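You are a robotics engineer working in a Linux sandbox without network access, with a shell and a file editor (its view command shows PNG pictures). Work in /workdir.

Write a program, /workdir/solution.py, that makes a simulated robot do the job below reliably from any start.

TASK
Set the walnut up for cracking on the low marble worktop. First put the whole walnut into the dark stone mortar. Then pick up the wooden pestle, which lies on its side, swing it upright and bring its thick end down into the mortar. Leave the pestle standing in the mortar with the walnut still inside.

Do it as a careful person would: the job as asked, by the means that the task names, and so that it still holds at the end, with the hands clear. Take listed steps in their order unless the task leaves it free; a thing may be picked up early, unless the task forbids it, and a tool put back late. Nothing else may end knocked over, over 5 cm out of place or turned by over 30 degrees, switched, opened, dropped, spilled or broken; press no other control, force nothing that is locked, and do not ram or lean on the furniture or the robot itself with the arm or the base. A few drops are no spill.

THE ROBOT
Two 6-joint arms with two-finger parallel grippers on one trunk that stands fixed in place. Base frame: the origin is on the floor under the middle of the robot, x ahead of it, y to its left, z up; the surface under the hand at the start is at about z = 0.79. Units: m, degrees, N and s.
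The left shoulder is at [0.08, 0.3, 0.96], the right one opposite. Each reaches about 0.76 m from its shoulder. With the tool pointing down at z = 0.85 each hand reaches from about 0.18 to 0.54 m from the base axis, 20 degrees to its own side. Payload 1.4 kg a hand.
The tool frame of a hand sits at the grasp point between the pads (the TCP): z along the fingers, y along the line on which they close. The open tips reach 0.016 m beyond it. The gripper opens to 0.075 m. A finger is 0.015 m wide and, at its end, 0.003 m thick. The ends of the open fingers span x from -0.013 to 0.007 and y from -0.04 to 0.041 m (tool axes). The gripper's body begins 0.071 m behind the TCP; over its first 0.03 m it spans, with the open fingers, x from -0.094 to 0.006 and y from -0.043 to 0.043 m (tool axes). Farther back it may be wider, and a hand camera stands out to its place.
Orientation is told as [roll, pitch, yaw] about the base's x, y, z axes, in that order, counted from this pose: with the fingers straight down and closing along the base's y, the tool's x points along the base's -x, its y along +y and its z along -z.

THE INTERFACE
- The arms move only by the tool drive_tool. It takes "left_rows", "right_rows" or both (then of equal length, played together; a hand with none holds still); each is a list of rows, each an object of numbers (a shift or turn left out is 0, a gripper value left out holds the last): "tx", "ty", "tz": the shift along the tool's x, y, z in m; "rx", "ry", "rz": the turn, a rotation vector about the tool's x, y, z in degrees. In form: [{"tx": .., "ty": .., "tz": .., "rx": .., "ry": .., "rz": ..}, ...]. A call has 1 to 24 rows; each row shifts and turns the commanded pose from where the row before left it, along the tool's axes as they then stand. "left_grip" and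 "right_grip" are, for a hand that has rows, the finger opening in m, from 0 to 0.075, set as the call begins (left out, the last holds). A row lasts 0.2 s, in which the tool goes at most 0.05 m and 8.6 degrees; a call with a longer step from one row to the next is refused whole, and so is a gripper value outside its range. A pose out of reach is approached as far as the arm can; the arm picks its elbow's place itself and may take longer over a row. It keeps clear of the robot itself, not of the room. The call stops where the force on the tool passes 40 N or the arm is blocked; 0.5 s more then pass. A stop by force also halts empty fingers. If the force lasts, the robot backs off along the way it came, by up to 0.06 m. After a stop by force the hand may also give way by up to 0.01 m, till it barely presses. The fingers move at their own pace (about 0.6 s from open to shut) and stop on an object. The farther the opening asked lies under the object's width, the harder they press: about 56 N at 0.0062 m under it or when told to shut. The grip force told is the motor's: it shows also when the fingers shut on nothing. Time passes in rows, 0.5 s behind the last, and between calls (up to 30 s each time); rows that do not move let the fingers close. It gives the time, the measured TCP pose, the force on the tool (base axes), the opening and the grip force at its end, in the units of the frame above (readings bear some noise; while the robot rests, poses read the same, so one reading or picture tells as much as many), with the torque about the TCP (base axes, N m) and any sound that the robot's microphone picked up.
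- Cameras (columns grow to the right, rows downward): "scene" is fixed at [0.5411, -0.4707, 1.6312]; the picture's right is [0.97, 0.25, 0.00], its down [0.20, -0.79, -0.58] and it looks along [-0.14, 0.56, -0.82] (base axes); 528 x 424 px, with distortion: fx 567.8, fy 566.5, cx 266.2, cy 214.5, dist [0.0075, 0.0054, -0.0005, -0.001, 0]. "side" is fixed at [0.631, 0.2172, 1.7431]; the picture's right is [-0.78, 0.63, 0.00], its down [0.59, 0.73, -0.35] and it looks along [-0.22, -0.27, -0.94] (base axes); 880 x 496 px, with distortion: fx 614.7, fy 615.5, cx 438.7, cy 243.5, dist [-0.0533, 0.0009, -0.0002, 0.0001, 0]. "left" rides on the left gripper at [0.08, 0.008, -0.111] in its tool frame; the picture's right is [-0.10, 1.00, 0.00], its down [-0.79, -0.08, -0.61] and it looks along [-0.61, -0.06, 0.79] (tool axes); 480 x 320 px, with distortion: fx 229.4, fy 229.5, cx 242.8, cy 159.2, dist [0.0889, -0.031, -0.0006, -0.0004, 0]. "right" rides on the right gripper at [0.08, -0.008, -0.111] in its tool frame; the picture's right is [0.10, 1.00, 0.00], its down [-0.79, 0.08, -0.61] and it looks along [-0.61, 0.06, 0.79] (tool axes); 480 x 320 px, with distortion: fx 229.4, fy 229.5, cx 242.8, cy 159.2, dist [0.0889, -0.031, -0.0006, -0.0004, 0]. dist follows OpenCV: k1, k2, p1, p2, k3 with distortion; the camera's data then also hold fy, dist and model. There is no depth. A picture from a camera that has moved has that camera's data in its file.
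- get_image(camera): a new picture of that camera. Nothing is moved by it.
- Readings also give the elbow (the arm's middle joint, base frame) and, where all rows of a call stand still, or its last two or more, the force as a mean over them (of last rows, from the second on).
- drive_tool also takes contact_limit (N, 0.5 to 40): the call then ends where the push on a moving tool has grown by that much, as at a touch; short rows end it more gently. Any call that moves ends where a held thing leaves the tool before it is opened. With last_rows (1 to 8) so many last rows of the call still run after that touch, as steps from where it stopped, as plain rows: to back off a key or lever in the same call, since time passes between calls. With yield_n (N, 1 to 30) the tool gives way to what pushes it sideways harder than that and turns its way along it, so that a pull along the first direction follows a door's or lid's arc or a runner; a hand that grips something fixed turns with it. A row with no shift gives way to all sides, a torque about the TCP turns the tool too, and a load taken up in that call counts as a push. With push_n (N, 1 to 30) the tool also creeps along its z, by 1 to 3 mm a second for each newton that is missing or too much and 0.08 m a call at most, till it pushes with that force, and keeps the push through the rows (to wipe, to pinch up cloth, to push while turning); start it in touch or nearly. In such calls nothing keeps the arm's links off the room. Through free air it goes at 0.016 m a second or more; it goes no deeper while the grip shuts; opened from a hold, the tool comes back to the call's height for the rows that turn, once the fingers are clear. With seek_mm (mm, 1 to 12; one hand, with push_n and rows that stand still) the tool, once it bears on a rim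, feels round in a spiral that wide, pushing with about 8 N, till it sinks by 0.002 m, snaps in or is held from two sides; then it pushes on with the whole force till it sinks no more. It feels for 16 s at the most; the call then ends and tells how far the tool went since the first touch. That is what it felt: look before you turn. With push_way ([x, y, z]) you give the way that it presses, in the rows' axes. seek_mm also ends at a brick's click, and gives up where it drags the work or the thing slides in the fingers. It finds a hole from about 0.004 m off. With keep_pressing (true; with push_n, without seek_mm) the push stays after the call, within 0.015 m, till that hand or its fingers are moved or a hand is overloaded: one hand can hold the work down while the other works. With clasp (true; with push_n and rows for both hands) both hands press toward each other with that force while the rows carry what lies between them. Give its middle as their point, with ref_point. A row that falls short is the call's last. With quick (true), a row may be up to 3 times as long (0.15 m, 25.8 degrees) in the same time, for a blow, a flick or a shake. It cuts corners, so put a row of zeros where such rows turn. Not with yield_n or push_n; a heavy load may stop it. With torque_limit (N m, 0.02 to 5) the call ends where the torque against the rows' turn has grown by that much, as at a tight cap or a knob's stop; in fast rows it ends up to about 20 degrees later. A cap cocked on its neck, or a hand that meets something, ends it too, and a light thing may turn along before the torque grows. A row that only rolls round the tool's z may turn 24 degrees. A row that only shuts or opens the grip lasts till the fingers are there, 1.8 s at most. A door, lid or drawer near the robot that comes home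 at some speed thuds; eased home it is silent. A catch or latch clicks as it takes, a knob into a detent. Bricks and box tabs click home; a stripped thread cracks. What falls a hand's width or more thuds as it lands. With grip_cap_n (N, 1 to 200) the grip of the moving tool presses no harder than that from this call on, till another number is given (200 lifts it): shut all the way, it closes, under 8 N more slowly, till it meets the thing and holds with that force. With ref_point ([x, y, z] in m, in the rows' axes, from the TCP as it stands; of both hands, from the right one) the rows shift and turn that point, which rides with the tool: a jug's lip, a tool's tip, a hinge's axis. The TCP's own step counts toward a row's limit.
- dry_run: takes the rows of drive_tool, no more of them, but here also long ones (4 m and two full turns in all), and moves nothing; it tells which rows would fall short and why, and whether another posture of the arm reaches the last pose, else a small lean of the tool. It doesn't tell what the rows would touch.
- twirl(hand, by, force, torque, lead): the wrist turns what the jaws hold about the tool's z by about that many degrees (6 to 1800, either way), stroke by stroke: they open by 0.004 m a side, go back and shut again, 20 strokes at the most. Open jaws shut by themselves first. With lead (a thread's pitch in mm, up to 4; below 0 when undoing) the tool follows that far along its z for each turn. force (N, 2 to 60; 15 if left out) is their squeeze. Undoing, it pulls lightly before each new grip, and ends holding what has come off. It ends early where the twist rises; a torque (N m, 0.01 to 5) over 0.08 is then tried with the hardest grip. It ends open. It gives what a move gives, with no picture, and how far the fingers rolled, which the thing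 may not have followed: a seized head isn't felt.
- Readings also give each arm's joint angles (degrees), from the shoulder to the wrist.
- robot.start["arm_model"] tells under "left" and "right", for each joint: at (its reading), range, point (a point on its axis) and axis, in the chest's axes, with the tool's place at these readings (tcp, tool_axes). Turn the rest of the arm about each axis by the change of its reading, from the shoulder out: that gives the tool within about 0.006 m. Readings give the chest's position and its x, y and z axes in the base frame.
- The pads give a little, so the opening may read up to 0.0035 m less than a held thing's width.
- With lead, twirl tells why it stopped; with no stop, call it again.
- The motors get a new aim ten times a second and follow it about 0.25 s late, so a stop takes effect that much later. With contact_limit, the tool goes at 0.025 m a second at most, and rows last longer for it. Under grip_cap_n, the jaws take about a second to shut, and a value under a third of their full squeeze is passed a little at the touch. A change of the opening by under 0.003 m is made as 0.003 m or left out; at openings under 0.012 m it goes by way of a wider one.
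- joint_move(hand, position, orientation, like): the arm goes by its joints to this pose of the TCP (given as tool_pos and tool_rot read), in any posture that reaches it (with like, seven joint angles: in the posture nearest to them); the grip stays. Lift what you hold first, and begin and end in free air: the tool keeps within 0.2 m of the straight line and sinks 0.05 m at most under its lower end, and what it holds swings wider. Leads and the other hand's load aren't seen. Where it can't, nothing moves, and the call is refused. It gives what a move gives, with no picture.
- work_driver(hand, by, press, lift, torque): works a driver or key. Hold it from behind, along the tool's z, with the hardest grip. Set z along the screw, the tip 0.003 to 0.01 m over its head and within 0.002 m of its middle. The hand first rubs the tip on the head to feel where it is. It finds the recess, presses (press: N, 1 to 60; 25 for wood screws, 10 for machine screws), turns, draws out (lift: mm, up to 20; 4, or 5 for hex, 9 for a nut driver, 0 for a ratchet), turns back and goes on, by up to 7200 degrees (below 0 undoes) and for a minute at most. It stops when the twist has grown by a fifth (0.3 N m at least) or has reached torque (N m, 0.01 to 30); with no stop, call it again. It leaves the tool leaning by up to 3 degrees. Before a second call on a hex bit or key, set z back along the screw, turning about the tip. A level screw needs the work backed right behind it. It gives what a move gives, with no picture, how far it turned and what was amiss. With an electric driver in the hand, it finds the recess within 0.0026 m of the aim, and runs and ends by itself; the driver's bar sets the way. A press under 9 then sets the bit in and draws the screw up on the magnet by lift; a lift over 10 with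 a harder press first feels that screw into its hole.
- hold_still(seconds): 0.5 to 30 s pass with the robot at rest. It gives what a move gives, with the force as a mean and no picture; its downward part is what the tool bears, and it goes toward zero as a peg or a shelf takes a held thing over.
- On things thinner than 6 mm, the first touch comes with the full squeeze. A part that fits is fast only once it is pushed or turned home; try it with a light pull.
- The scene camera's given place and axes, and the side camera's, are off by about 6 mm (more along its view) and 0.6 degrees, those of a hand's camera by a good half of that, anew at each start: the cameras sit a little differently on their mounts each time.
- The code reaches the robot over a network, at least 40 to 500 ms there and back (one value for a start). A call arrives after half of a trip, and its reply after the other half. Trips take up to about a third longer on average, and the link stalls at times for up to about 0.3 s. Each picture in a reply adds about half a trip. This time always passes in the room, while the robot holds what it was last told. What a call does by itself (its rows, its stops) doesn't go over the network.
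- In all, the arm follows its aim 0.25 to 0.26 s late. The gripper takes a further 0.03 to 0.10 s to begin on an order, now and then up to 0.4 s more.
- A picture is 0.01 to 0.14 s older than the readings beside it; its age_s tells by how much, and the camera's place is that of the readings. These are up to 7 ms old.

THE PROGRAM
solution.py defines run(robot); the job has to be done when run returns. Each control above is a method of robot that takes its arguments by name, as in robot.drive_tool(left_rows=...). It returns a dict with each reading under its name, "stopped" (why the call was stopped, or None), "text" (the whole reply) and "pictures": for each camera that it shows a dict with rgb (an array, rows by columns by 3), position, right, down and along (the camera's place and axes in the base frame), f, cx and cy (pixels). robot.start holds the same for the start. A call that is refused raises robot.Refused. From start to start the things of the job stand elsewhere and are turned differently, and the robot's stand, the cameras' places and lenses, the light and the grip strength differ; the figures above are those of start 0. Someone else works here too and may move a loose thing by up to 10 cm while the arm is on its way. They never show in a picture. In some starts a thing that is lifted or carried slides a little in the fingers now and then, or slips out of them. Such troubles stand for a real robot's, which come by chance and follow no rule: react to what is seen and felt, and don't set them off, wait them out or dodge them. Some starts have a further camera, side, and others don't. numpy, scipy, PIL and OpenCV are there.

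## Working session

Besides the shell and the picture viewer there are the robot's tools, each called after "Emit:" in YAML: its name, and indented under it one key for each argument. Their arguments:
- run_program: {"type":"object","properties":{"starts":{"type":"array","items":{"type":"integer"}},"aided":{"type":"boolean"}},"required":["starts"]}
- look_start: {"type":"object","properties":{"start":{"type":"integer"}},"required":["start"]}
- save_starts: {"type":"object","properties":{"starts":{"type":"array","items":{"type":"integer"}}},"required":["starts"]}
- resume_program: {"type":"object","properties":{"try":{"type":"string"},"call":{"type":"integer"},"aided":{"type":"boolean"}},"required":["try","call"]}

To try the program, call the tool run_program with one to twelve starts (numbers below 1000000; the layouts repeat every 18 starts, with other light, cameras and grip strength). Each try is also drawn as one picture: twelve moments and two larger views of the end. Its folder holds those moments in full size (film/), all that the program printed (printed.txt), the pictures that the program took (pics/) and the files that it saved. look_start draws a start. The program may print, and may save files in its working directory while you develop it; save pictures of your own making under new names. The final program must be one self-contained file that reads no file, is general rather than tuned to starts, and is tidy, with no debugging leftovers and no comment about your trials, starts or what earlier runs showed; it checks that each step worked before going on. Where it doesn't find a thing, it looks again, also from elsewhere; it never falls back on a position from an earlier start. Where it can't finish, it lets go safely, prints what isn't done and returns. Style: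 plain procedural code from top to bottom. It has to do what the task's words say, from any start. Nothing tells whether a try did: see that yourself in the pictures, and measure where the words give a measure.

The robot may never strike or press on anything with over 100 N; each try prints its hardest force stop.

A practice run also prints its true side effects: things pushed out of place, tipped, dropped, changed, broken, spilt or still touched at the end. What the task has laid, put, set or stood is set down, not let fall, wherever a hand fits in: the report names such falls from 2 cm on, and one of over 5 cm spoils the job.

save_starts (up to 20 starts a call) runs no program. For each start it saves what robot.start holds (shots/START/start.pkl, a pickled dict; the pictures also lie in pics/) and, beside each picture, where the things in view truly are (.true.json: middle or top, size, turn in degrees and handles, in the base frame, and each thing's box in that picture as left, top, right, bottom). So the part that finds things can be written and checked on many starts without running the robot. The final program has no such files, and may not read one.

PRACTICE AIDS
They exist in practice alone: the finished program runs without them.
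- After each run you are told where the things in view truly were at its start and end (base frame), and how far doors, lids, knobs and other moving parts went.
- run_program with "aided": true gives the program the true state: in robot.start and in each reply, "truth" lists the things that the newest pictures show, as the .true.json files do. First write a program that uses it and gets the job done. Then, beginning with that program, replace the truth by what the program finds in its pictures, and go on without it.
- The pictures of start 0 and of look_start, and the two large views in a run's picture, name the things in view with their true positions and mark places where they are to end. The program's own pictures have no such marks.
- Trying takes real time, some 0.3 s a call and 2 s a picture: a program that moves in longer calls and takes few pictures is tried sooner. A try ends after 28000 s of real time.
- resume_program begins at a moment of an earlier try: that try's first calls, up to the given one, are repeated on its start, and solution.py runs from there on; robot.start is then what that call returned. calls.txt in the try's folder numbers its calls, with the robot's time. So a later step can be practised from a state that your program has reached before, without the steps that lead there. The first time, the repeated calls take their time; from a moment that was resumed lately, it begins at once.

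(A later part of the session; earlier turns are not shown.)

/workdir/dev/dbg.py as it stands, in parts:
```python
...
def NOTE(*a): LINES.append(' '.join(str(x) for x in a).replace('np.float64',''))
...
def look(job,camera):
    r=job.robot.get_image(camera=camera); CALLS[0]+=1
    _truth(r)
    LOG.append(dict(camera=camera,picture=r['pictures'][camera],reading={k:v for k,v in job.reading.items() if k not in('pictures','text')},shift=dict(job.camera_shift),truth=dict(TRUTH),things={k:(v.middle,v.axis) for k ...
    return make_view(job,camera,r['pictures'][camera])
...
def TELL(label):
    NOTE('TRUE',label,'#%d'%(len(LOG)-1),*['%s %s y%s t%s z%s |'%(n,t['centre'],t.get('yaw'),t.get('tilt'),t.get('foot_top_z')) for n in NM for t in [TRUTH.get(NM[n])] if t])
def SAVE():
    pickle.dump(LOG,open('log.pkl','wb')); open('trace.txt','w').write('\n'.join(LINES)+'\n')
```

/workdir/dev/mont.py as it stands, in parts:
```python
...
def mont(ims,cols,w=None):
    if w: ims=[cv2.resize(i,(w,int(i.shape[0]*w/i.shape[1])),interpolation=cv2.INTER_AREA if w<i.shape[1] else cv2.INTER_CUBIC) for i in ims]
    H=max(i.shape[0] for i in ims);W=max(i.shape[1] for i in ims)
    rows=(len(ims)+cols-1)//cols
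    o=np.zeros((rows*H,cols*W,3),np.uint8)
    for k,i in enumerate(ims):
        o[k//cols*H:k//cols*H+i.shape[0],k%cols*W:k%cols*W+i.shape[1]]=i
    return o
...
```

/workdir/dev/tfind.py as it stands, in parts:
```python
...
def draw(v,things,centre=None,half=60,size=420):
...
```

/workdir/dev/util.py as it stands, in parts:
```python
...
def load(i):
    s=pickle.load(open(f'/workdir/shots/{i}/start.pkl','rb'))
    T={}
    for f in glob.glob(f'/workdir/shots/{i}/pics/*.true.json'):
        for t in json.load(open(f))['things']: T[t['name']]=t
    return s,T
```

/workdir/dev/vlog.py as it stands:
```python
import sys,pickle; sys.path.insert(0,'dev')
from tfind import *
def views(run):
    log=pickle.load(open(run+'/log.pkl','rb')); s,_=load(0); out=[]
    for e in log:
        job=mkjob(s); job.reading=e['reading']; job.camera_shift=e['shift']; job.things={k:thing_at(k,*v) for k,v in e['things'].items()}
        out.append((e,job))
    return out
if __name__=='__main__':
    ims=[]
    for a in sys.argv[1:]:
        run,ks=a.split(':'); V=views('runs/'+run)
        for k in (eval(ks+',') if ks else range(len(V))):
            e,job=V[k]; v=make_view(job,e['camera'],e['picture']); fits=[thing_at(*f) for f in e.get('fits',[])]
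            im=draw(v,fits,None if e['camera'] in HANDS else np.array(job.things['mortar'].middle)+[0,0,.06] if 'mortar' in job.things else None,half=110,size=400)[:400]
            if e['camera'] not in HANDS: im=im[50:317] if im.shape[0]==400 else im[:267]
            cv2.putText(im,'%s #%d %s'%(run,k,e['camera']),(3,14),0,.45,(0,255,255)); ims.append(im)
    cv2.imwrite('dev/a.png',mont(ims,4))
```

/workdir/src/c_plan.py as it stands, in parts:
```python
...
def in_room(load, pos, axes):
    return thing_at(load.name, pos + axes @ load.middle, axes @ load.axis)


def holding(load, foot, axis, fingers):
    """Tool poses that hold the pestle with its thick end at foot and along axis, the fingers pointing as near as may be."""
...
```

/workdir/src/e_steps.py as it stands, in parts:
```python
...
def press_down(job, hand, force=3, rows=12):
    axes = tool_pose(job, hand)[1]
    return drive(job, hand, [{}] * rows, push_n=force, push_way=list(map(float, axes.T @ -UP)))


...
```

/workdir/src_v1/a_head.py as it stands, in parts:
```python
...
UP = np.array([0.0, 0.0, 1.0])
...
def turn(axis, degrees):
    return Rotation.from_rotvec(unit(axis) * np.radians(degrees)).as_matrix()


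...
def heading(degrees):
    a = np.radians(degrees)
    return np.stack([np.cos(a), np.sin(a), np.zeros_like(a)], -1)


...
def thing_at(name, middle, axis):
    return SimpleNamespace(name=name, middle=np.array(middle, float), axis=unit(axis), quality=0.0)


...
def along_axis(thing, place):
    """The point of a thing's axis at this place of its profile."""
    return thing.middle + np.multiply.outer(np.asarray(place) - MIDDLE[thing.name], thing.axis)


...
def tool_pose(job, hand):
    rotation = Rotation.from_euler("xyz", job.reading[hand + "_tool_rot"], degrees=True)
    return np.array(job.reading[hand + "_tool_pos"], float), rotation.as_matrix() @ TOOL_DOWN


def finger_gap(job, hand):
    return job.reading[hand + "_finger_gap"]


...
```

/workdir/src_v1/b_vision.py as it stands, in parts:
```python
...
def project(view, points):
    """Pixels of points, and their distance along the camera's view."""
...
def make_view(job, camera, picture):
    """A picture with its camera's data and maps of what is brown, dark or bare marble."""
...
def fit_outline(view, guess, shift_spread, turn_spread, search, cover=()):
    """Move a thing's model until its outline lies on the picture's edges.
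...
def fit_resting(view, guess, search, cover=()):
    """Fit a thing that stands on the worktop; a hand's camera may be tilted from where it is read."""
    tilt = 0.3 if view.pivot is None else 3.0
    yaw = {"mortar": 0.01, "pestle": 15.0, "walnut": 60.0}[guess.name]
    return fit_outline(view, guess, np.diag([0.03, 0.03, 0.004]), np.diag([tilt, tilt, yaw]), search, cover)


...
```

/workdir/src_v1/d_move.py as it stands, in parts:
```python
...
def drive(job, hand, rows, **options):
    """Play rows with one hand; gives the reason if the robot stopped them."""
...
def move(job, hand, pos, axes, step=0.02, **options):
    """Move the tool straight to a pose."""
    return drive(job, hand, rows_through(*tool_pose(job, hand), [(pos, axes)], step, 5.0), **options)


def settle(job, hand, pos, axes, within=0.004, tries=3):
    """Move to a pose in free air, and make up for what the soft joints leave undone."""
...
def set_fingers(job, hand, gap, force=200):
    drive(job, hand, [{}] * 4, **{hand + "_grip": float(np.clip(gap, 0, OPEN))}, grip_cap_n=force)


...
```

View /workdir/runs/006_start0/film.png

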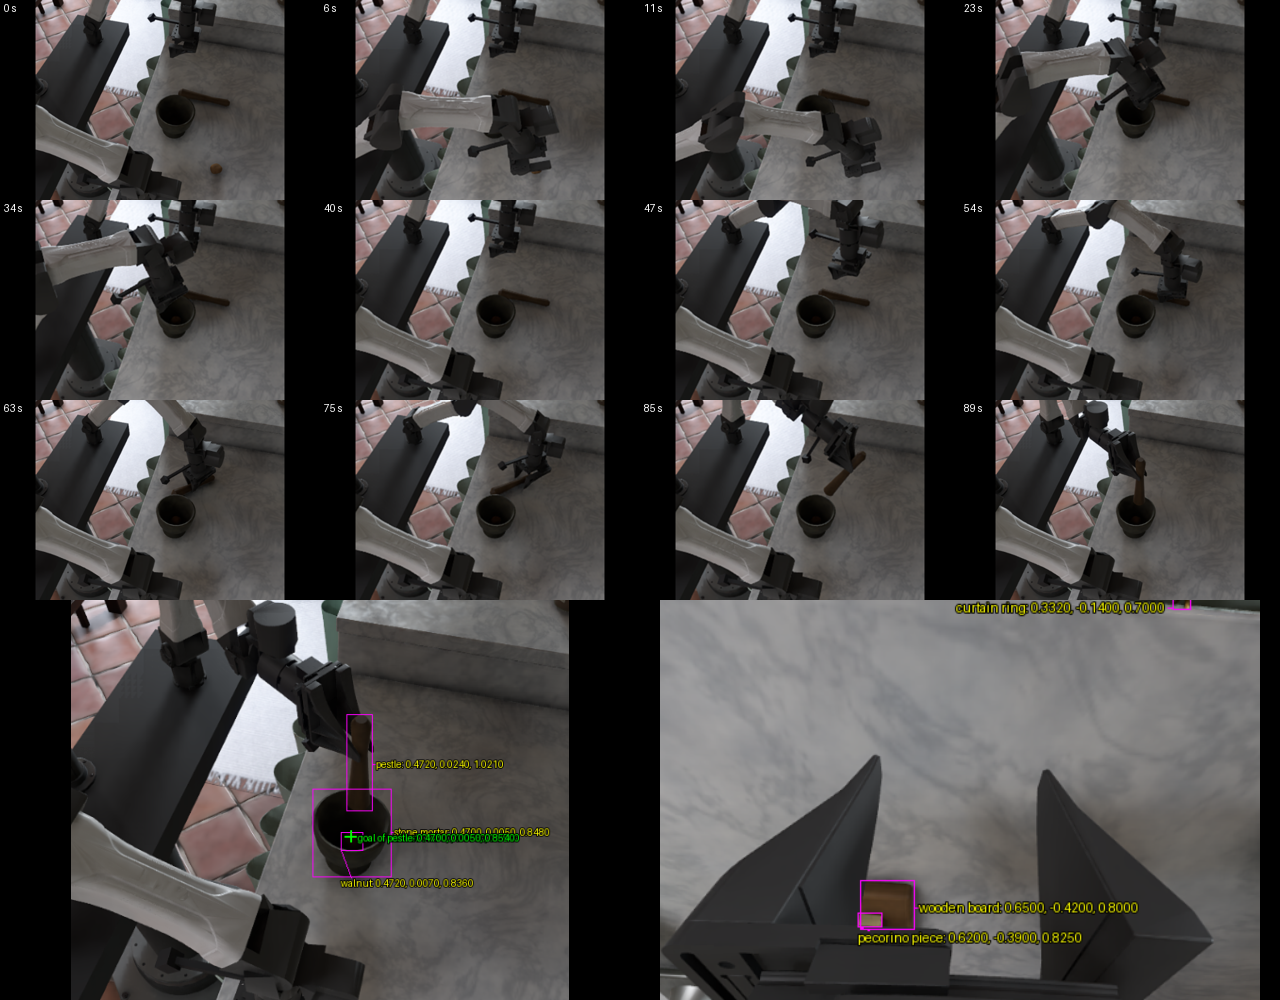

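```bash
cd /workdir && tail -22 runs/006_start4/trace.txt | cut -c1-230; grep -n "TRUE\|release" runs/006_start4/trace.txt | cut -c1-250; python3 dev/vlog.py 006_start0:11,12,13,25,26,27,28 006_start4:11,12,13,25,26,27,28,6,7
```

```text
follow #21 pestle [0.507  0.2136 0.8043] [ 0.7   0.71 -0.03] q 0.71 seen 0.87 fill 0.69 apart 0.98 strain 0.4 vs truth [ 3.  2. -2.]
TRUE let go #21 mortar [0.755, 0.024, 0.848] y-95.0 t0 z[0.79, 0.906] | walnut [0.759, 0.025, 0.836] y-23.0 t0 z[0.82, 0.851] | pestle [0.504, 0.212, 0.806] y-43.0 t92 z[0.778, 0.835] |
grasp 0.128 4.999999999999992 6.006932472189268
    c54 t78 l n4 {'left_grip': 0.06, 'grip_cap_n': 200} -> [0.4771, 0.2004, 0.8387] [0.1, -22.8, 44.6] gap 0.0601 F[0.2, 0.4, -1.9] 
    c55 t80 l n10  -> [0.5278, 0.2314, 0.8707] [-1.0, -6.5, 46.1] gap 0.0601 F[-8.7, 0.0, -1.4] 
    c56 t82 l n1  -> [0.5273, 0.2325, 0.8594] [0.0, -5.0, 45.4] gap 0.0601 F[-5.8, -0.5, -0.3] 
follow #22 pestle [0.5066 0.2144 0.8045] [ 0.7   0.72 -0.04] q 0.97 seen 0.42 fill 0.82 apart 1.00 strain 0.3 vs truth [ 3.  2. -2.]
    c58 t84 l n4  -> [0.5277, 0.2351, 0.8354] [-0.3, -5.1, 45.6] gap 0.0601 F[-5.2, -0.4, 0.5] 
follow #23 pestle [0.5083 0.2153 0.8046] [ 0.7   0.71 -0.05] q 0.92 seen 0.42 fill 0.81 apart 1.00 strain 0.2 vs truth [ 4.  3. -1.]
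    c60 t86 l n4  -> [0.5279, 0.2354, 0.8092] [-0.2, -4.8, 45.6] gap 0.0601 F[0.8, 0.0, 1.4] 
follow #24 pestle [0.5102 0.2168 0.8046] [ 0.7   0.72 -0.05] q 0.84 seen 0.43 fill 0.76 apart 1.00 strain 0.1 vs truth [ 6.  5. -1.]
target [0.5304 0.2376 0.8089] [0.5279 0.2354 0.8092]
    c62 t90 l n4 {'left_grip': 0.0, 'grip_cap_n': 30} -> [0.5247, 0.2361, 0.8056] [0.4, -4.2, 45.6] gap 0.0224 F[2.5, 0.2, 1.4] 
    c63 t91 l n4  -> [0.536, 0.2346, 0.8319] [-2.4, -6.7, 45.7] gap 0.0224 F[10.1, -1.0, -1.2] 
held #25 pestle [0.5208 0.2191 0.8287] [ 0.7   0.71 -0.03] q 0.80 seen 0.25 fill 0.68 apart 1.00 strain 0.7 vs truth [ 8.  5. -1.]
load [0.026  0.     0.0025] [-0.991  0.     0.135] -> [0.0219 0.0001 0.0006] [-0.99  -0.     0.142]
stand [0.0, -90.0, 0.0, 29.0, 0.018] 2.4743171632289886
    c65 t98 l n24  -> [0.7336, 0.0205, 1.0971] [179.1, -79.4, 159.6] gap 0.0224 F[6.9, -3.1, 0.5] 
    c66 t98 l n1  -> [0.7397, 0.017, 1.0554] [178.0, -83.0, 160.7] gap 0.0224 F[-3.2, 2.5, -0.6] 
held #26 pestle [0.7415 0.0162 1.0352] [ 0.02 -0.01  1.  ] q 0.46 seen 0.25 fill 0.23 apart 0.54 strain 0.5 vs truth [ 3. -1.  9.]
load [0.0219 0.0001 0.0006] [-0.99  -0.     0.142] -> [ 0.0202 -0.0002 -0.0005] [-0.989  0.002  0.146]
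TRUE hover #28 mortar [0.755, 0.024, 0.848] y-95.0 t0 z[0.79, 0.906] | walnut [0.759, 0.025, 0.836] y-23.0 t0 z[0.82, 0.851] | pestle [0.738, 0.017, 1.026] y174.0 t3 z[0.928, 1.125] |
21:release 0.9040000000000001 [70.0, 0.0, 0.004] [0.745  0.0301 0.9042]
24:release 0.9040000000000001 [70.0, 0.0, 0.004] [0.745  0.0301 0.9042]
27:TRUE at release #10 mortar [0.755, 0.024, 0.848] y-95.0 t0 z[0.79, 0.906] | walnut [0.746, 0.03, 0.915] y-24.0 t41 z[0.891, 0.938] | pestle [0.6, 0.2, 0.807] y0.0 t92 z[0.785, 0.828] |
33:TRUE after release #13 mortar [0.755, 0.024, 0.848] y-95.0 t0 z[0.79, 0.906] | walnut [0.759, 0.025, 0.836] y-23.0 t0 z[0.82, 0.851] | pestle [0.6, 0.2, 0.807] y0.0 t92 z[0.785, 0.828] |
54:TRUE laid #20 mortar [0.755, 0.024, 0.848] y-95.0 t0 z[0.79, 0.906] | walnut [0.759, 0.025, 0.836] y-23.0 t0 z[0.82, 0.851] | pestle [0.499, 0.218, 0.807] y-6.0 t92 z[0.784, 0.829] |
58:TRUE let go #21 mortar [0.755, 0.024, 0.848] y-95.0 t0 z[0.79, 0.906] | walnut [0.759, 0.025, 0.836] y-23.0 t0 z[0.82, 0.851] | pestle [0.504, 0.212, 0.806] y-43.0 t92 z[0.778, 0.835] |
78:TRUE hover #28 mortar [0.755, 0.024, 0.848] y-95.0 t0 z[0.79, 0.906] | walnut [0.759, 0.025, 0.836] y-23.0 t0 z[0.82, 0.851] | pestle [0.738, 0.017, 1.026] y174.0 t3 z[0.928, 1.125] |
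```

View /workdir/dev/a.png

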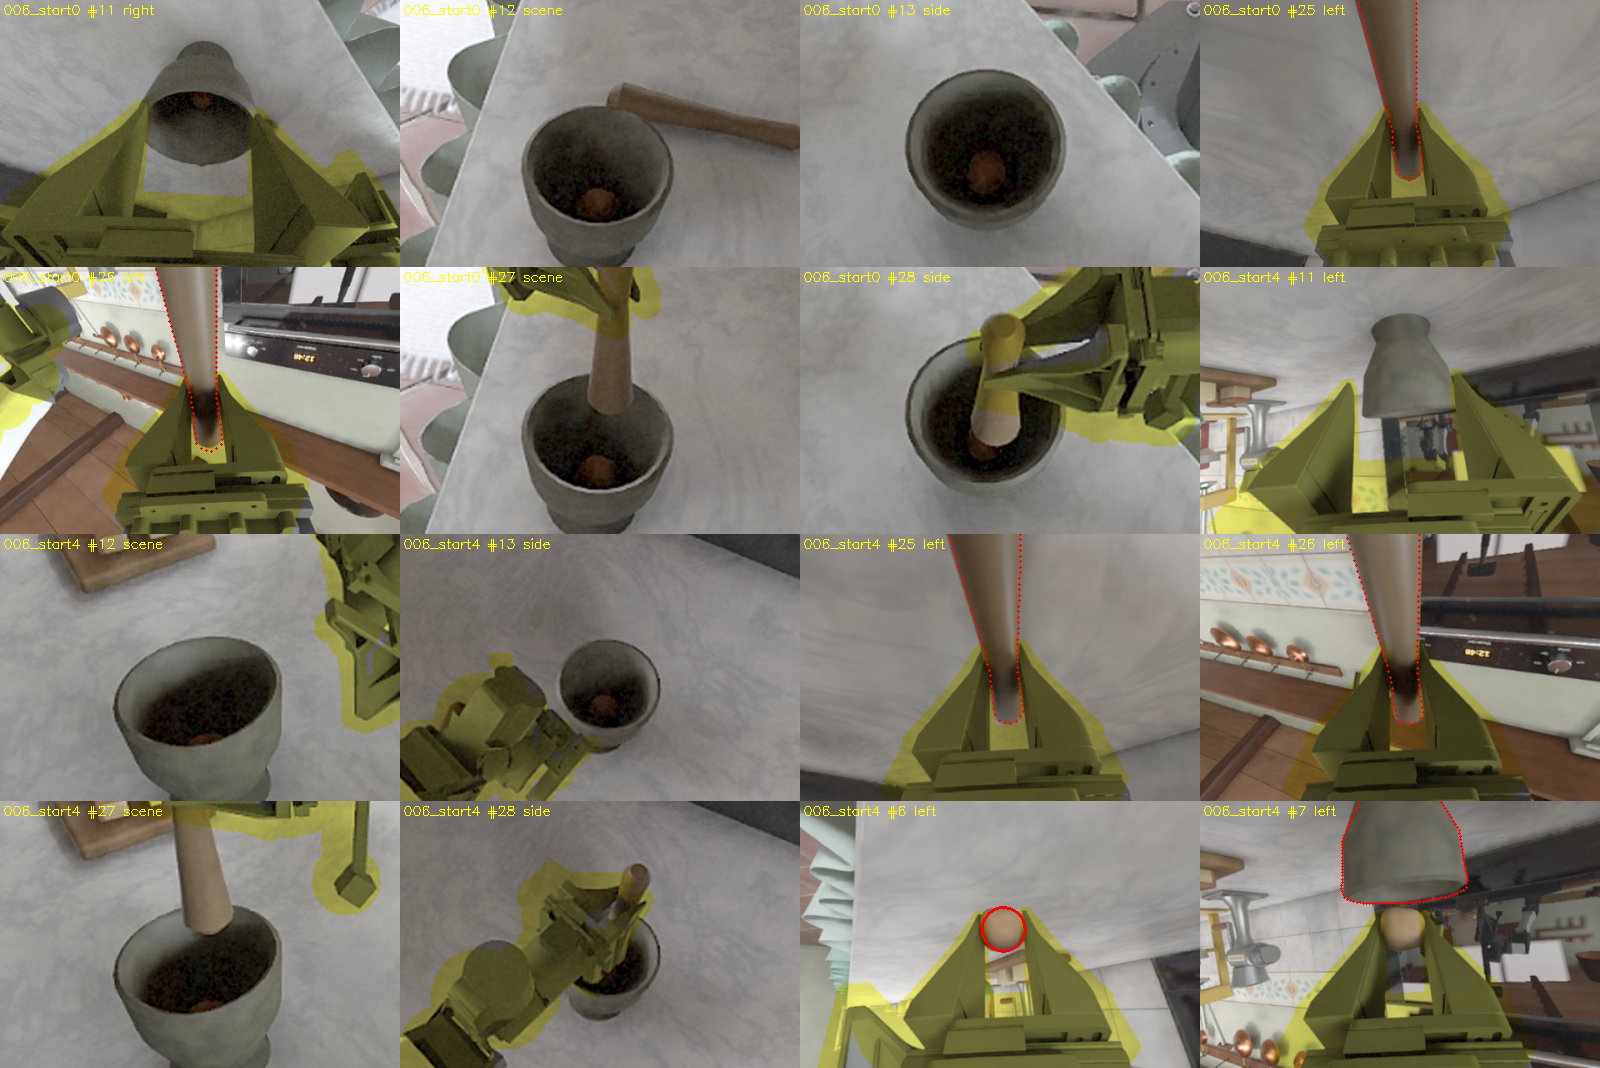

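```bash
cd /workdir && cat > dev/exp_head.py <<'E'
def resume_job(robot,name):
    S=pickle.load(open('/workdir/runs/%s/state.pkl'%name,'rb'))
    last=pickle.load(open('/workdir/runs/%s/log.pkl'%name,'rb'))[-1]
    job=SimpleNamespace(robot=robot,reading=last['reading'],things=S['things'],camera_shift=S['shift'],arms=S['arms'])
    return job,S['load'],S['plan']
def tell(job,label,cam='scene'):
    look(job,cam); TELL(label)
E
cat > dev/exp1.py <<'E'
def run(robot):
    job,load,(azimuth,lean,first)=resume_job(robot,'006_start0'); hand='left'
    try:
        tell(job,'start','side')
        M=np.array(TRUTH['stone mortar']['centre'])
        err=np.array(TRUTH['pestle']['centre'])-in_room(load,*tool_pose(job,hand)).middle
        NOTE('err',err)
        for off in (0.03,0.022,0.014,0.006):
            side=heading(azimuth+90)
            foot=np.r_[M[:2],0]+off*side-err
            settle(job,hand,*holding(load,foot+0.90*UP,UP,heading(azimuth)),within=0.003)
            move(job,hand,*holding(load,foot+0.865*UP,UP,heading(azimuth)),step=0.008)
            tell(job,'above %.3f'%off,'side')
            press_down(job,hand,3,16)
            NOTE(job.reading['text'][:600])
            tell(job,'down %.3f'%off,'side')
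    finally: SAVE()
E
cat > dev/bx.sh <<'E'
cd /workdir; cat src/a_head.py src/b_vision.py src/c_plan.py src/d_move.py src/e_steps.py dev/dbg.py dev/exp_head.py $1 > solution.py; python3 -c "import ast;ast.parse(open('solution.py').read())"
E
sh dev/bx.sh dev/exp1.py; tail -3 runs/006_start0/calls.txt
```

```text
66 88.1 s get_image
67 88.3 s get_image
68 88.5 s get_image
```

Emit:
resume_program:
  try: "006_start0"
  call: 68
  aided: true

```text
start 0: the program ran to its end; ended at 120 s after 24 calls; force stops 0; side effects: pestle is still touched; picture: runs/007_start0/film.png
truly, at the start (base frame, m): walnut middle [0.633, -0.116, 0.806], turned 31.0 degrees; stone mortar middle [0.469, 0.004, 0.848], turned -8.0 degrees; pestle middle [0.55, 0.15, 0.807], turned 0.0 degrees; curtain ring middle [0.332, 0.176, 0.7], slid to 0.0 (shut 0.0, open 0.159); pecorino piece middle [0.62, -0.39, 0.825], turned -96.0 degrees; curtain ring middle [0.332, -0.14, 0.7], slid to 0.0 (shut 0.0, open 0.399); pecorino piece middle [0.62, -0.45, 0.825], turned -82.0 degrees; wooden board middle [0.65, -0.42, 0.8], turned -90.0 degrees; dry bread crust middle [0.675, -0.39, 0.825], turned -98.0 degrees; curtain ring middle [0.332, 0.055, 0.7], slid to 0.0 (shut 0.0, open 0.239); dry bread crust middle [0.675, -0.45, 0.825], turned -95.0 degrees
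truly, at the end (base frame, m): walnut middle [0.453, -0.003, 0.836], turned 63.0 degrees; stone mortar middle [0.47, 0.005, 0.848], turned -7.0 degrees; pestle middle [0.477, 0.008, 0.934], turned 119.0 degrees; pecorino piece middle [0.62, -0.39, 0.825], turned -96.0 degrees; curtain ring middle [0.332, -0.14, 0.7], slid to 0.0 (shut 0.0, open 0.399); pecorino piece middle [0.62, -0.45, 0.825], turned -82.0 degrees; wooden board middle [0.65, -0.42, 0.8], turned -90.0 degrees; dry bread crust middle [0.675, -0.39, 0.825], turned -98.0 degrees; curtain ring middle [0.332, 0.055, 0.7], slid to 0.0 (shut 0.0, open 0.239); dry bread crust middle [0.675, -0.45, 0.825], turned -95.0 degrees; curtain ring middle [0.332, 0.176, 0.7], slid to 0.0 (shut 0.0, open 0.159)
truly, parts that move: curtain ring slides from 0 (shut) to 159 (open) mm: 0 at the start, 0 to 0 on the way, 0 at the end; curtain ring slides from 0 (shut) to 399 (open) mm: 0 at the start, 0 to 0 on the way, 0 at the end; curtain ring slides from 0 (shut) to 239 (open) mm: 0 at the start, 0 to 0 on the way, 0 at the end
```

```bash
cd /workdir && cut -c1-330 runs/007_start0/trace.txt | sed 's/mortar \[0.47, 0.005, 0.848\] y-7.0 t0 z\[0.79, 0.906\]//' | grep -v "^left\|^right\|^chest\|^t:"; python3 dev/vlog.py 007_start0:
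```

```text
TRUE start #0  | walnut [0.472, 0.007, 0.836] y56.0 t0 z[0.82, 0.851] | pestle [0.472, 0.024, 1.021] y119.0 t2 z[0.922, 1.119] |
err [-0.00466095  0.0030174  -0.01173734]
    c2 t90 l n2  -> [0.4865, 0.0284, 1.0328] [172.4, -85.2, 152.5] gap 0.0230 F[-4.4, 1.1, 1.7] 
    c3 t92 l n5  -> [0.4895, 0.0288, 0.9984] [176.6, -85.3, 148.2] gap 0.0230 F[0.4, -1.1, 0.4] 
TRUE above 0.030 #1  | walnut [0.472, 0.007, 0.836] y56.0 t0 z[0.82, 0.851] | pestle [0.489, 0.026, 0.964] y118.0 t3 z[0.866, 1.063] |
    c5 t96 l n16 {'push_n': 3, 'push_way': [0.997, -0.005, -0.082]} -> [0.4912, 0.0253, 0.972] [-179.5, -81.6, 143.7] gap 0.0230 F[-1.5, -0.6, 3.5] 
TRUE down 0.030 #2  | walnut [0.472, 0.007, 0.836] y56.0 t0 z[0.82, 0.851] | pestle [0.489, 0.022, 0.939] y118.0 t3 z[0.84, 1.038] |
    c7 t97 l n4  -> [0.4842, 0.0293, 0.9999] [-170.6, -89.9, 135.9] gap 0.0230 F[2.1, -0.9, -5.6] 
    c8 t98 l n2  -> [0.4816, 0.0233, 1.031] [172.0, -86.0, 152.9] gap 0.0230 F[1.5, 1.3, -5.9] 
    c9 t100 l n5  -> [0.4841, 0.0215, 1.0083] [174.4, -84.0, 150.7] gap 0.0230 F[-2.6, 2.2, 0.9] 
TRUE above 0.022 #3  | walnut [0.465, 0.004, 0.836] y68.0 t0 z[0.82, 0.851] | pestle [0.483, 0.02, 0.974] y119.0 t2 z[0.876, 1.073] |
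    c11 t104 l n16 {'push_n': 3, 'push_way': [0.995, -0.01, -0.104]} -> [0.486, 0.0201, 0.963] [174.8, -83.3, 150.3] gap 0.0230 F[-1.3, 1.7, 4.2] 
TRUE down 0.022 #4  | walnut [0.46, 0.0, 0.836] y64.0 t0 z[0.82, 0.851] | pestle [0.486, 0.019, 0.93] y119.0 t3 z[0.831, 1.029] |
    c13 t106 l n4  -> [0.4764, 0.0212, 1.015] [175.4, -86.7, 149.7] gap 0.0230 F[-0.2, -0.6, -4.3] 
    c14 t106 l n1  -> [0.4768, 0.0165, 1.0316] [175.2, -85.5, 149.8] gap 0.0230 F[1.3, 0.4, -4.4] 
    c15 t108 l n5  -> [0.4805, 0.0144, 1.0094] [177.0, -84.3, 147.9] gap 0.0230 F[1.2, -1.5, 1.4] 
TRUE above 0.014 #5  | walnut [0.458, -0.001, 0.836] y64.0 t0 z[0.82, 0.851] | pestle [0.48, 0.013, 0.975] y119.0 t2 z[0.877, 1.074] |
    c17 t112 l n16 {'push_n': 3, 'push_way': [0.995, -0.005, -0.099]} -> [0.4821, 0.0135, 0.9626] [177.1, -83.7, 147.9] gap 0.0230 F[-0.2, -0.2, 2.2] 
TRUE down 0.014 #6  | walnut [0.453, -0.003, 0.836] y63.0 t0 z[0.82, 0.851] | pestle [0.482, 0.012, 0.929] y119.0 t3 z[0.83, 1.028] |
    c19 t114 l n4  -> [0.4714, 0.0128, 1.0156] [177.0, -86.4, 147.7] gap 0.0230 F[-0.1, 0.7, -5.1] 
    c20 t114 l n1  -> [0.4738, 0.01, 1.0312] [175.8, -85.6, 149.1] gap 0.0230 F[0.4, 0.8, -4.3] 
    c21 t116 l n5  -> [0.4738, 0.0097, 1.0084] [177.4, -84.5, 147.9] gap 0.0230 F[-0.2, 0.4, 2.5] 
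TRUE above 0.006 #7  | walnut [0.453, -0.003, 0.836] y63.0 t0 z[0.82, 0.851] | pestle [0.473, 0.009, 0.974] y119.0 t2 z[0.876, 1.073] |
    c23 t120 l n16 {'push_n': 3, 'push_way': [0.995, -0.004, -0.096]} -> [0.4762, 0.0088, 0.9676] [177.0, -82.8, 148.5] gap 0.0230 F[0.5, -0.3, 2.2] 
TRUE down 0.006 #8  | walnut [0.453, -0.003, 0.836] y63.0 t0 z[0.82, 0.851] | pestle [0.477, 0.008, 0.934] y119.0 t4 z[0.836, 1.033] |
```

View /workdir/dev/a.png

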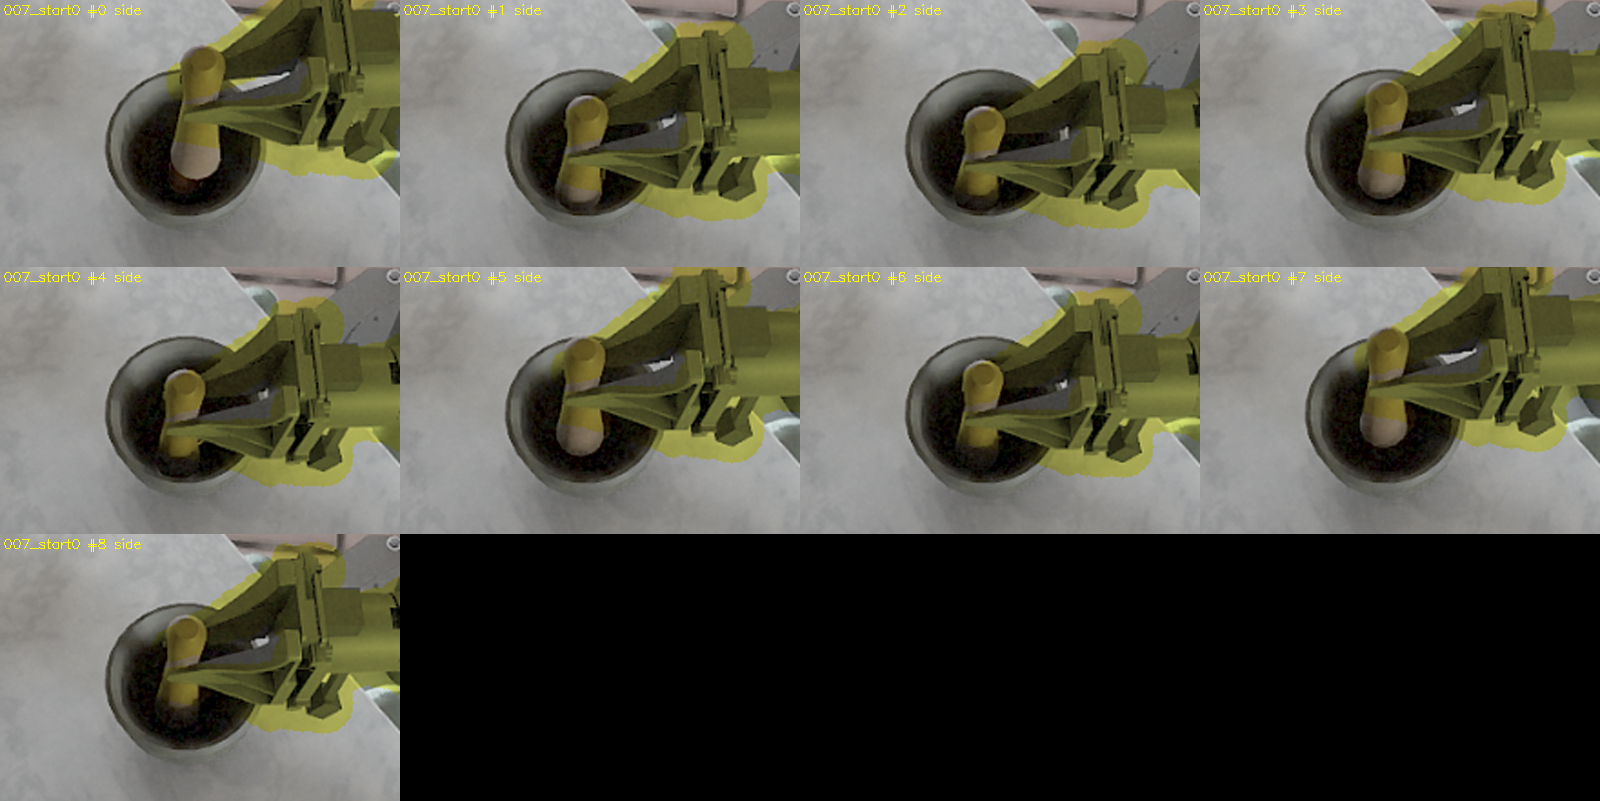

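```bash
cd /workdir && cat > dev/t6.py <<'E'
import sys; sys.path.insert(0,'dev')
from vlog import *
exec(open('src/c_plan.py').read())
ims=[]
for run in ['006_start0','006_start4']:
    V=views('runs/'+run); S=pickle.load(open('runs/%s/state.pkl'%run,'rb'))
    for e,job in V[27:29]:
        v=make_view(job,e['camera'],e['picture']); g=in_room(S['load'],*tool_pose(job,'left'))
        m=fit_resting(v,job.things['mortar'],0.02,[g])
        g2=thing_at('pestle',g.middle,g.axis)
        f=fit_outline(v,g2,np.diag([.012,.012,.008]),np.diag([4,4,.01]),0.02)
        T=e['truth']; tm=np.array(T['stone mortar']['centre']); tp=np.array(T['pestle']['centre'])
        print(run,e['camera'],'mortar err',((m.middle-tm)*1e3).round(),'q%.2f seen %.2f'%(m.quality,m.seen),'rel err',((f.middle-m.middle-(tp-tm))*1e3).round(),'kin rel err',((g.middle-job.things['mortar'].middle-(tp-tm))*1e3).round(),f.axis.round(3),g.axis.round(3),T['pestle']['tilt'],'q%.2f seen %.2f'%(f.quality,f.seen))
        ims.append(draw(v,[m,f],m.middle+[0,0,.12],half=110,size=440))
cv2.imwrite('dev/a.png',mont(ims,4))
E
python3 dev/t6.py
cat > dev/exp1.py <<'E'
def run(robot):
    job,load,(azimuth,lean,first)=resume_job(robot,'006_start0'); hand='left'
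    try:
        tell(job,'start','side')
        M=np.array(TRUTH['stone mortar']['centre'])
        err=np.array(TRUTH['pestle']['centre'])-in_room(load,*tool_pose(job,hand)).middle
        side=heading(azimuth+90)
        foot=np.r_[M[:2],0]+0.034*side-err
        settle(job,hand,*holding(load,foot+0.90*UP,UP,heading(azimuth)),within=0.003)
        move(job,hand,*holding(load,foot+0.865*UP,UP,heading(azimuth)),step=0.008)
        press_down(job,hand,3,24)
        tell(job,'down','side')
        for k in range(4):
            axes=tool_pose(job,hand)[1]; d=axes.T@(-0.005*side)/4
            drive(job,hand,[dict(tx=d[0],ty=d[1],tz=d[2])]*4+[{}]*8,push_n=3,push_way=list(map(float,axes.T@-UP)))
            tell(job,'in %d'%k,'side')
        pos,axes=tool_pose(job,hand); foot=along_axis(in_room(load,pos,axes),0.0)
        R=turn(np.cross(UP,side),15)
        move(job,hand,foot+R@(pos-foot),R@axes,step=0.005)
        tell(job,'leaned','side')
        set_fingers(job,hand,finger_gap(job,hand)+0.006)
        tell(job,'loose','side')
        set_fingers(job,hand,0.06)
        tell(job,'open','side')
        pos,axes=tool_pose(job,hand)
        move(job,hand,pos-0.06*axes[:,2],axes,step=0.01)
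        job.reading=robot.hold_still(seconds=5)
        tell(job,'away','side'); tell(job,'away','scene'); tell(job,'away','left')
    finally: SAVE()
E
sh dev/bx.sh dev/exp1.py
```

```text
006_start0 scene mortar err [-2. -4.  4.] q0.74 seen 0.87 rel err [ 3. -8.  5.] kin rel err [  5. -11.   7.] [-0.005  0.002  1.   ] [ 0.014 -0.018  1.   ] 2 q0.96 seen 0.46
006_start0 side mortar err [ 3. -4.  5.] q0.76 seen 0.69 rel err [13.  3.  5.] kin rel err [  5. -11.   7.] [-0.011 -0.028  1.   ] [ 0.014 -0.018  1.   ] 2 q0.40 seen 0.39
006_start4 scene mortar err [ 0.  3. -0.] q0.99 seen 0.88 rel err [3. 7. 3.] kin rel err [ 7. -4.  9.] [-0.014 -0.015  1.   ] [ 0.022 -0.012  1.   ] 3 q0.88 seen 0.61
006_start4 side mortar err [ 1. -4.  1.] q0.96 seen 0.52 rel err [-5. -0.  6.] kin rel err [ 7. -4.  9.] [ 0.001 -0.02   1.   ] [ 0.022 -0.012  1.   ] 3 q0.61 seen 0.18
```

View /workdir/dev/a.png

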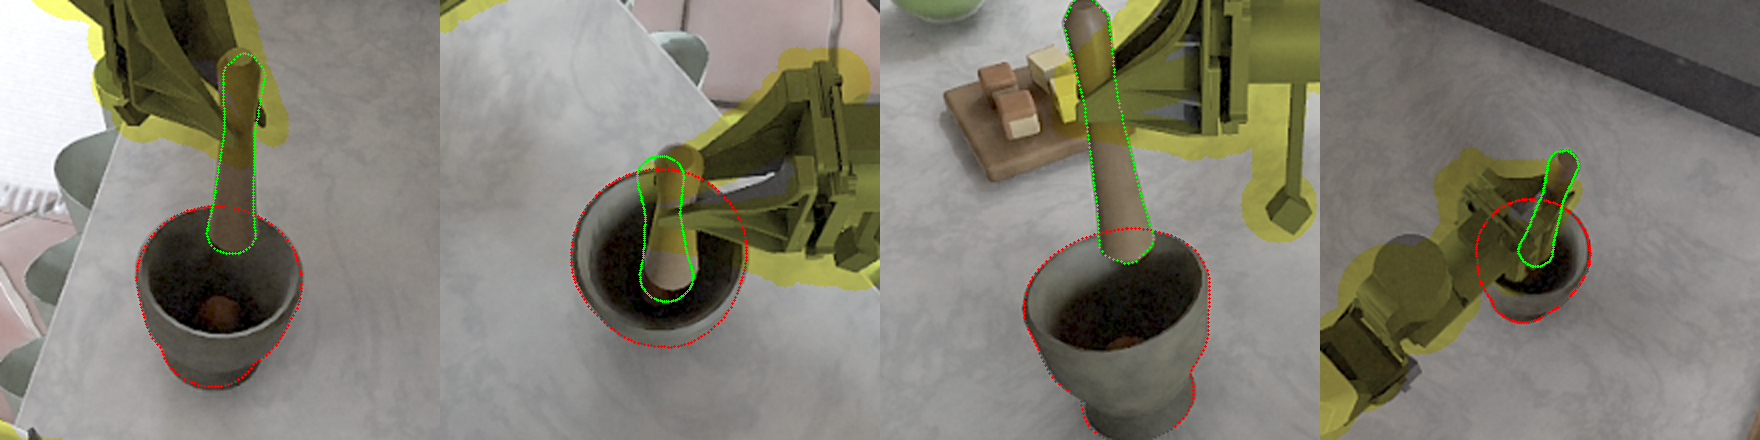

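Emit:
resume_program:
  try: "006_start0"
  call: 68
  aided: true

```text
start 0: the program ran to its end; ended at 120 s after 24 calls; force stops 0; side effects: none; picture: runs/008_start0/film.png
truly, at the start (base frame, m): walnut middle [0.633, -0.116, 0.806], turned 31.0 degrees; stone mortar middle [0.469, 0.004, 0.848], turned -8.0 degrees; pestle middle [0.55, 0.15, 0.807], turned 0.0 degrees; curtain ring middle [0.332, 0.176, 0.7], slid to 0.0 (shut 0.0, open 0.159); pecorino piece middle [0.62, -0.39, 0.825], turned -96.0 degrees; curtain ring middle [0.332, -0.14, 0.7], slid to 0.0 (shut 0.0, open 0.399); pecorino piece middle [0.62, -0.45, 0.825], turned -82.0 degrees; wooden board middle [0.65, -0.42, 0.8], turned -90.0 degrees; dry bread crust middle [0.675, -0.39, 0.825], turned -98.0 degrees; curtain ring middle [0.332, 0.055, 0.7], slid to 0.0 (shut 0.0, open 0.239); dry bread crust middle [0.675, -0.45, 0.825], turned -95.0 degrees
truly, at the end (base frame, m): walnut middle [0.454, -0.004, 0.836], turned 64.0 degrees; stone mortar middle [0.47, 0.005, 0.848], turned -7.0 degrees; pestle middle [0.497, 0.035, 0.915], turned 120.0 degrees; pecorino piece middle [0.62, -0.39, 0.825], turned -96.0 degrees; curtain ring middle [0.332, -0.14, 0.7], slid to 0.0 (shut 0.0, open 0.399); pecorino piece middle [0.62, -0.45, 0.825], turned -82.0 degrees; wooden board middle [0.65, -0.42, 0.8], turned -90.0 degrees; dry bread crust middle [0.675, -0.39, 0.825], turned -98.0 degrees; dry bread crust middle [0.675, -0.45, 0.825], turned -95.0 degrees
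truly, parts that move: curtain ring slides from 0 (shut) to 159 (open) mm: 0 at the start, 0 to 0 on the way, 0 at the end; curtain ring slides from 0 (shut) to 399 (open) mm: 0 at the start, 0 to 0 on the way, 0 at the end; curtain ring slides from 0 (shut) to 239 (open) mm: 0 at the start, 0 to 0 on the way, 0 at the end
```

```bash
cd /workdir && cut -c1-330 runs/008_start0/trace.txt | sed 's/mortar \[0.47, 0.005, 0.848\] y-7.0 t0 z\[0.79, 0.906\]//' ; python3 dev/vlog.py 008_start0:5,6,7,8,9,10,11
```

```text
TRUE start #0  | walnut [0.472, 0.007, 0.836] y56.0 t0 z[0.82, 0.851] | pestle [0.472, 0.024, 1.021] y119.0 t2 z[0.922, 1.119] |
    c2 t90 l n2  -> [0.4884, 0.032, 1.0325] [173.0, -85.4, 151.7] gap 0.0230 F[-3.7, 0.9, 1.1] 
    c3 t91 l n5  -> [0.4911, 0.0294, 1.0012] [178.7, -84.7, 145.5] gap 0.0230 F[0.8, -0.6, 1.7] 
    c4 t97 l n24 {'push_n': 3, 'push_way': [0.996, -0.002, -0.092]} -> [0.4928, 0.0261, 0.9715] [-179.4, -80.2, 143.2] gap 0.0230 F[-2.4, -0.3, 4.0] 
TRUE down #1  | walnut [0.472, 0.007, 0.836] y55.0 t0 z[0.82, 0.851] | pestle [0.49, 0.023, 0.939] y118.0 t3 z[0.841, 1.038] |
    c6 t100 l n12 {'push_n': 3, 'push_way': [0.985, 0.002, -0.17]} -> [0.4879, 0.0195, 0.95] [-177.7, -80.8, 140.7] gap 0.0230 F[-0.9, -1.0, 3.4] 
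TRUE in 0 #2  | walnut [0.454, -0.004, 0.836] y60.0 t0 z[0.82, 0.851] | pestle [0.484, 0.016, 0.918] y117.0 t1 z[0.82, 1.016] |
    c8 t103 l n12 {'push_n': 3, 'push_way': [0.987, 0.006, -0.16]} -> [0.488, 0.019, 0.9494] [-178.3, -80.2, 141.8] gap 0.0230 F[-2.8, 0.2, 6.8] 
TRUE in 1 #3  | walnut [0.454, -0.004, 0.836] y60.0 t0 z[0.82, 0.851] | pestle [0.484, 0.016, 0.918] y118.0 t1 z[0.82, 1.016] |
    c10 t106 l n12 {'push_n': 3, 'push_way': [0.985, 0.005, -0.17]} -> [0.4875, 0.0164, 0.9497] [-179.6, -80.1, 143.5] gap 0.0230 F[0.0, 1.2, 5.7]  left hand out of reach, approached as far as the arm can: row 7 (row 7: joint 4 at its end (1 is at the shoulder); short by 0.0 m and 0.0 degrees)
TRUE in 2 #4  | walnut [0.454, -0.004, 0.836] y60.0 t0 z[0.82, 0.851] | pestle [0.484, 0.015, 0.918] y118.0 t1 z[0.82, 1.015] |
    c12 t107 l n12 {'push_n': 3, 'push_way': [0.985, 0.001, -0.172]} -> [0.4866, 0.0145, 0.9495] [179.2, -80.1, 145.1] gap 0.0230 F[-1.5, 1.6, 6.7]  left hand out of reach, approached as far as the arm can: row 5 (row 5: joint 4 at its end (1 is at the shoulder); short by 0.0 m and 0.0 degrees)
TRUE in 3 #5  | walnut [0.454, -0.004, 0.836] y60.0 t0 z[0.82, 0.851] | pestle [0.484, 0.015, 0.918] y119.0 t1 z[0.82, 1.015] |
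    c14 t110 l n7  -> [0.5047, 0.0396, 0.9469] [-124.0, -72.6, 90.3] gap 0.0230 F[-1.3, 0.8, 8.8] 
TRUE leaned #6  | walnut [0.454, -0.004, 0.836] y63.0 t0 z[0.82, 0.851] | pestle [0.496, 0.031, 0.916] y120.0 t14 z[0.816, 1.017] |
    c16 t111 l n4 {'left_grip': 0.029, 'grip_cap_n': 200} -> [0.5037, 0.0407, 0.9311] [-117.4, -73.4, 84.1] gap 0.0288 F[-0.2, -0.5, 0.8] 
TRUE loose #7  | walnut [0.454, -0.004, 0.836] y64.0 t0 z[0.82, 0.851] | pestle [0.497, 0.035, 0.915] y120.0 t18 z[0.815, 1.016] |
    c18 t113 l n4 {'left_grip': 0.06, 'grip_cap_n': 200} -> [0.5034, 0.0404, 0.9309] [-117.3, -73.4, 84.0] gap 0.0598 F[-0.6, 0.1, 0.9] 
TRUE open #8  | walnut [0.454, -0.004, 0.836] y64.0 t0 z[0.82, 0.851] | pestle [0.497, 0.035, 0.915] y120.0 t18 z[0.815, 1.016] |
    c20 t114 l n6  -> [0.5034, 0.0404, 0.9309] [-117.3, -73.4, 84.0] gap 0.0598 F[-1.2, 0.2, 2.4]  left hand out of reach, approached as far as the arm can: row 1 (row 1: joint 4 at its end (1 is at the shoulder); short by 0.012 m and 1.0 degrees)
TRUE away #9  | walnut [0.454, -0.004, 0.836] y64.0 t0 z[0.82, 0.851] | pestle [0.497, 0.035, 0.915] y120.0 t18 z[0.815, 1.016] |
TRUE away #10  | walnut [0.454, -0.004, 0.836] y64.0 t0 z[0.82, 0.851] | pestle [0.497, 0.035, 0.915] y120.0 t18 z[0.815, 1.016] |
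TRUE away #11  | walnut [0.454, -0.004, 0.836] y64.0 t0 z[0.82, 0.851] | pestle [0.497, 0.035, 0.915] y120.0 t18 z[0.815, 1.016] |
```

View /workdir/runs/008_start0/film.png

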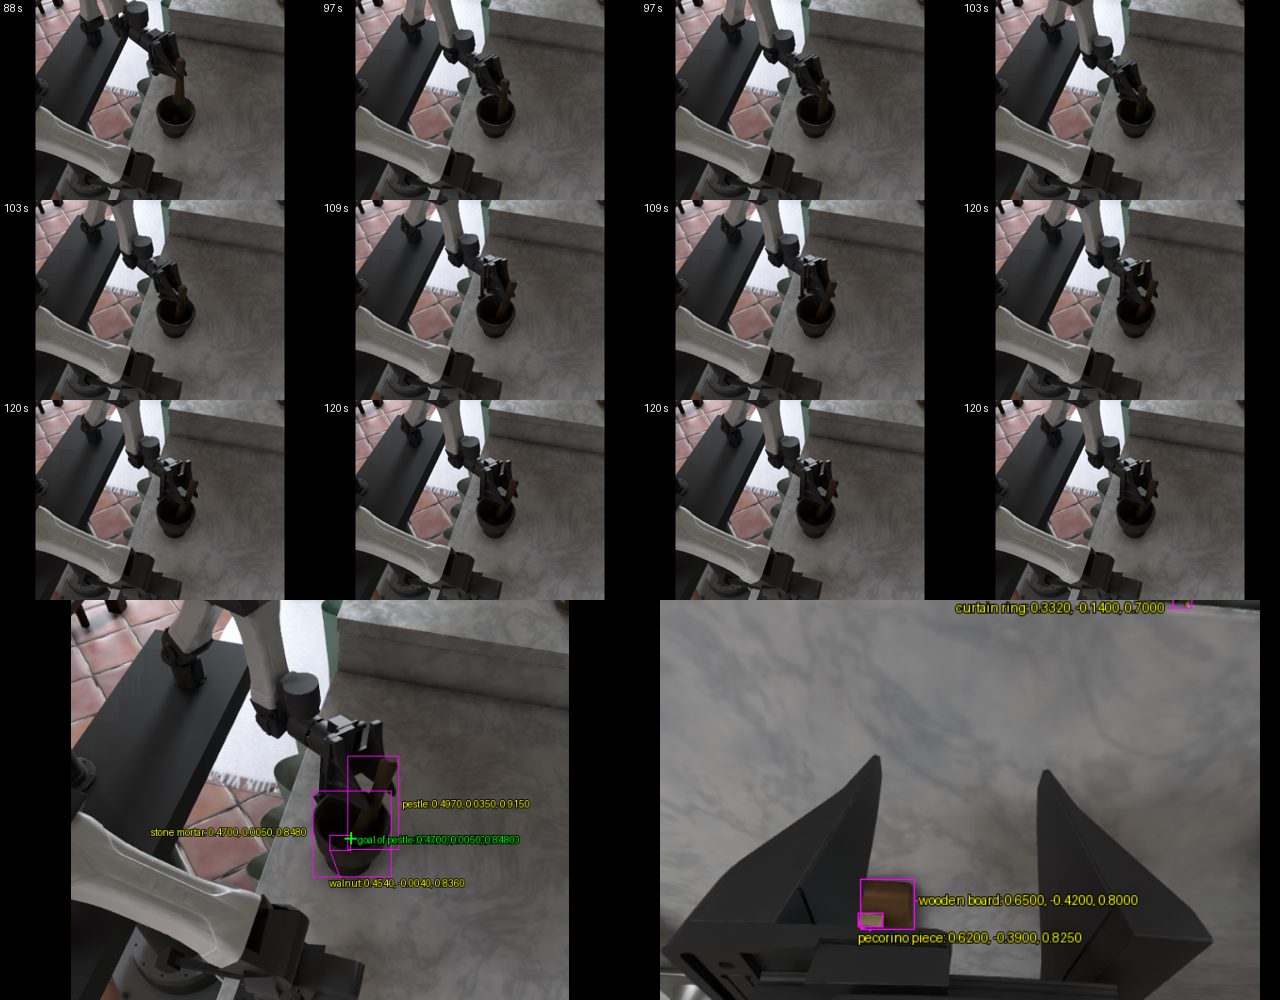

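```bash
cd /workdir && cat > dev/t7.py <<'E'
import sys; sys.path.insert(0,'dev')
from vlog import *
ims=[]
for run,ks in [('006_start0',(11,12,13)),('006_start4',(12,13)),('008_start0',(9,10)),('006_start0',(25,))]:
    V=views('runs/'+run)
    for k in ks:
        e,job=V[k]; v=make_view(job,e['camera'],e['picture'])
        c=np.array(e['truth']['stone mortar']['centre'])+[0,0,.04] if k!=25 else tool_pose(job,'left')[0]
        m=project(v,c)[0].astype(int); h=70
        def cut(a): return cv2.resize(cv2.copyMakeBorder(a,h,h,h,h,0)[m[1]:m[1]+2*h,m[0]:m[0]+2*h],(210,210),interpolation=cv2.INTER_NEAREST)
        g=lambda a: cv2.cvtColor(np.clip(a*255,0,255).astype(np.uint8),cv2.COLOR_GRAY2BGR)
        ims.append(np.vstack([cut((255*(v.rgb[...,::-1]/255)**.55).astype(np.uint8)),cut(g(v.brown)),cut(g(v.warmth*2+.2))]))
cv2.imwrite('dev/a.png',np.hstack(ims))
E
python3 dev/t7.py
```

```text
(no output)
```

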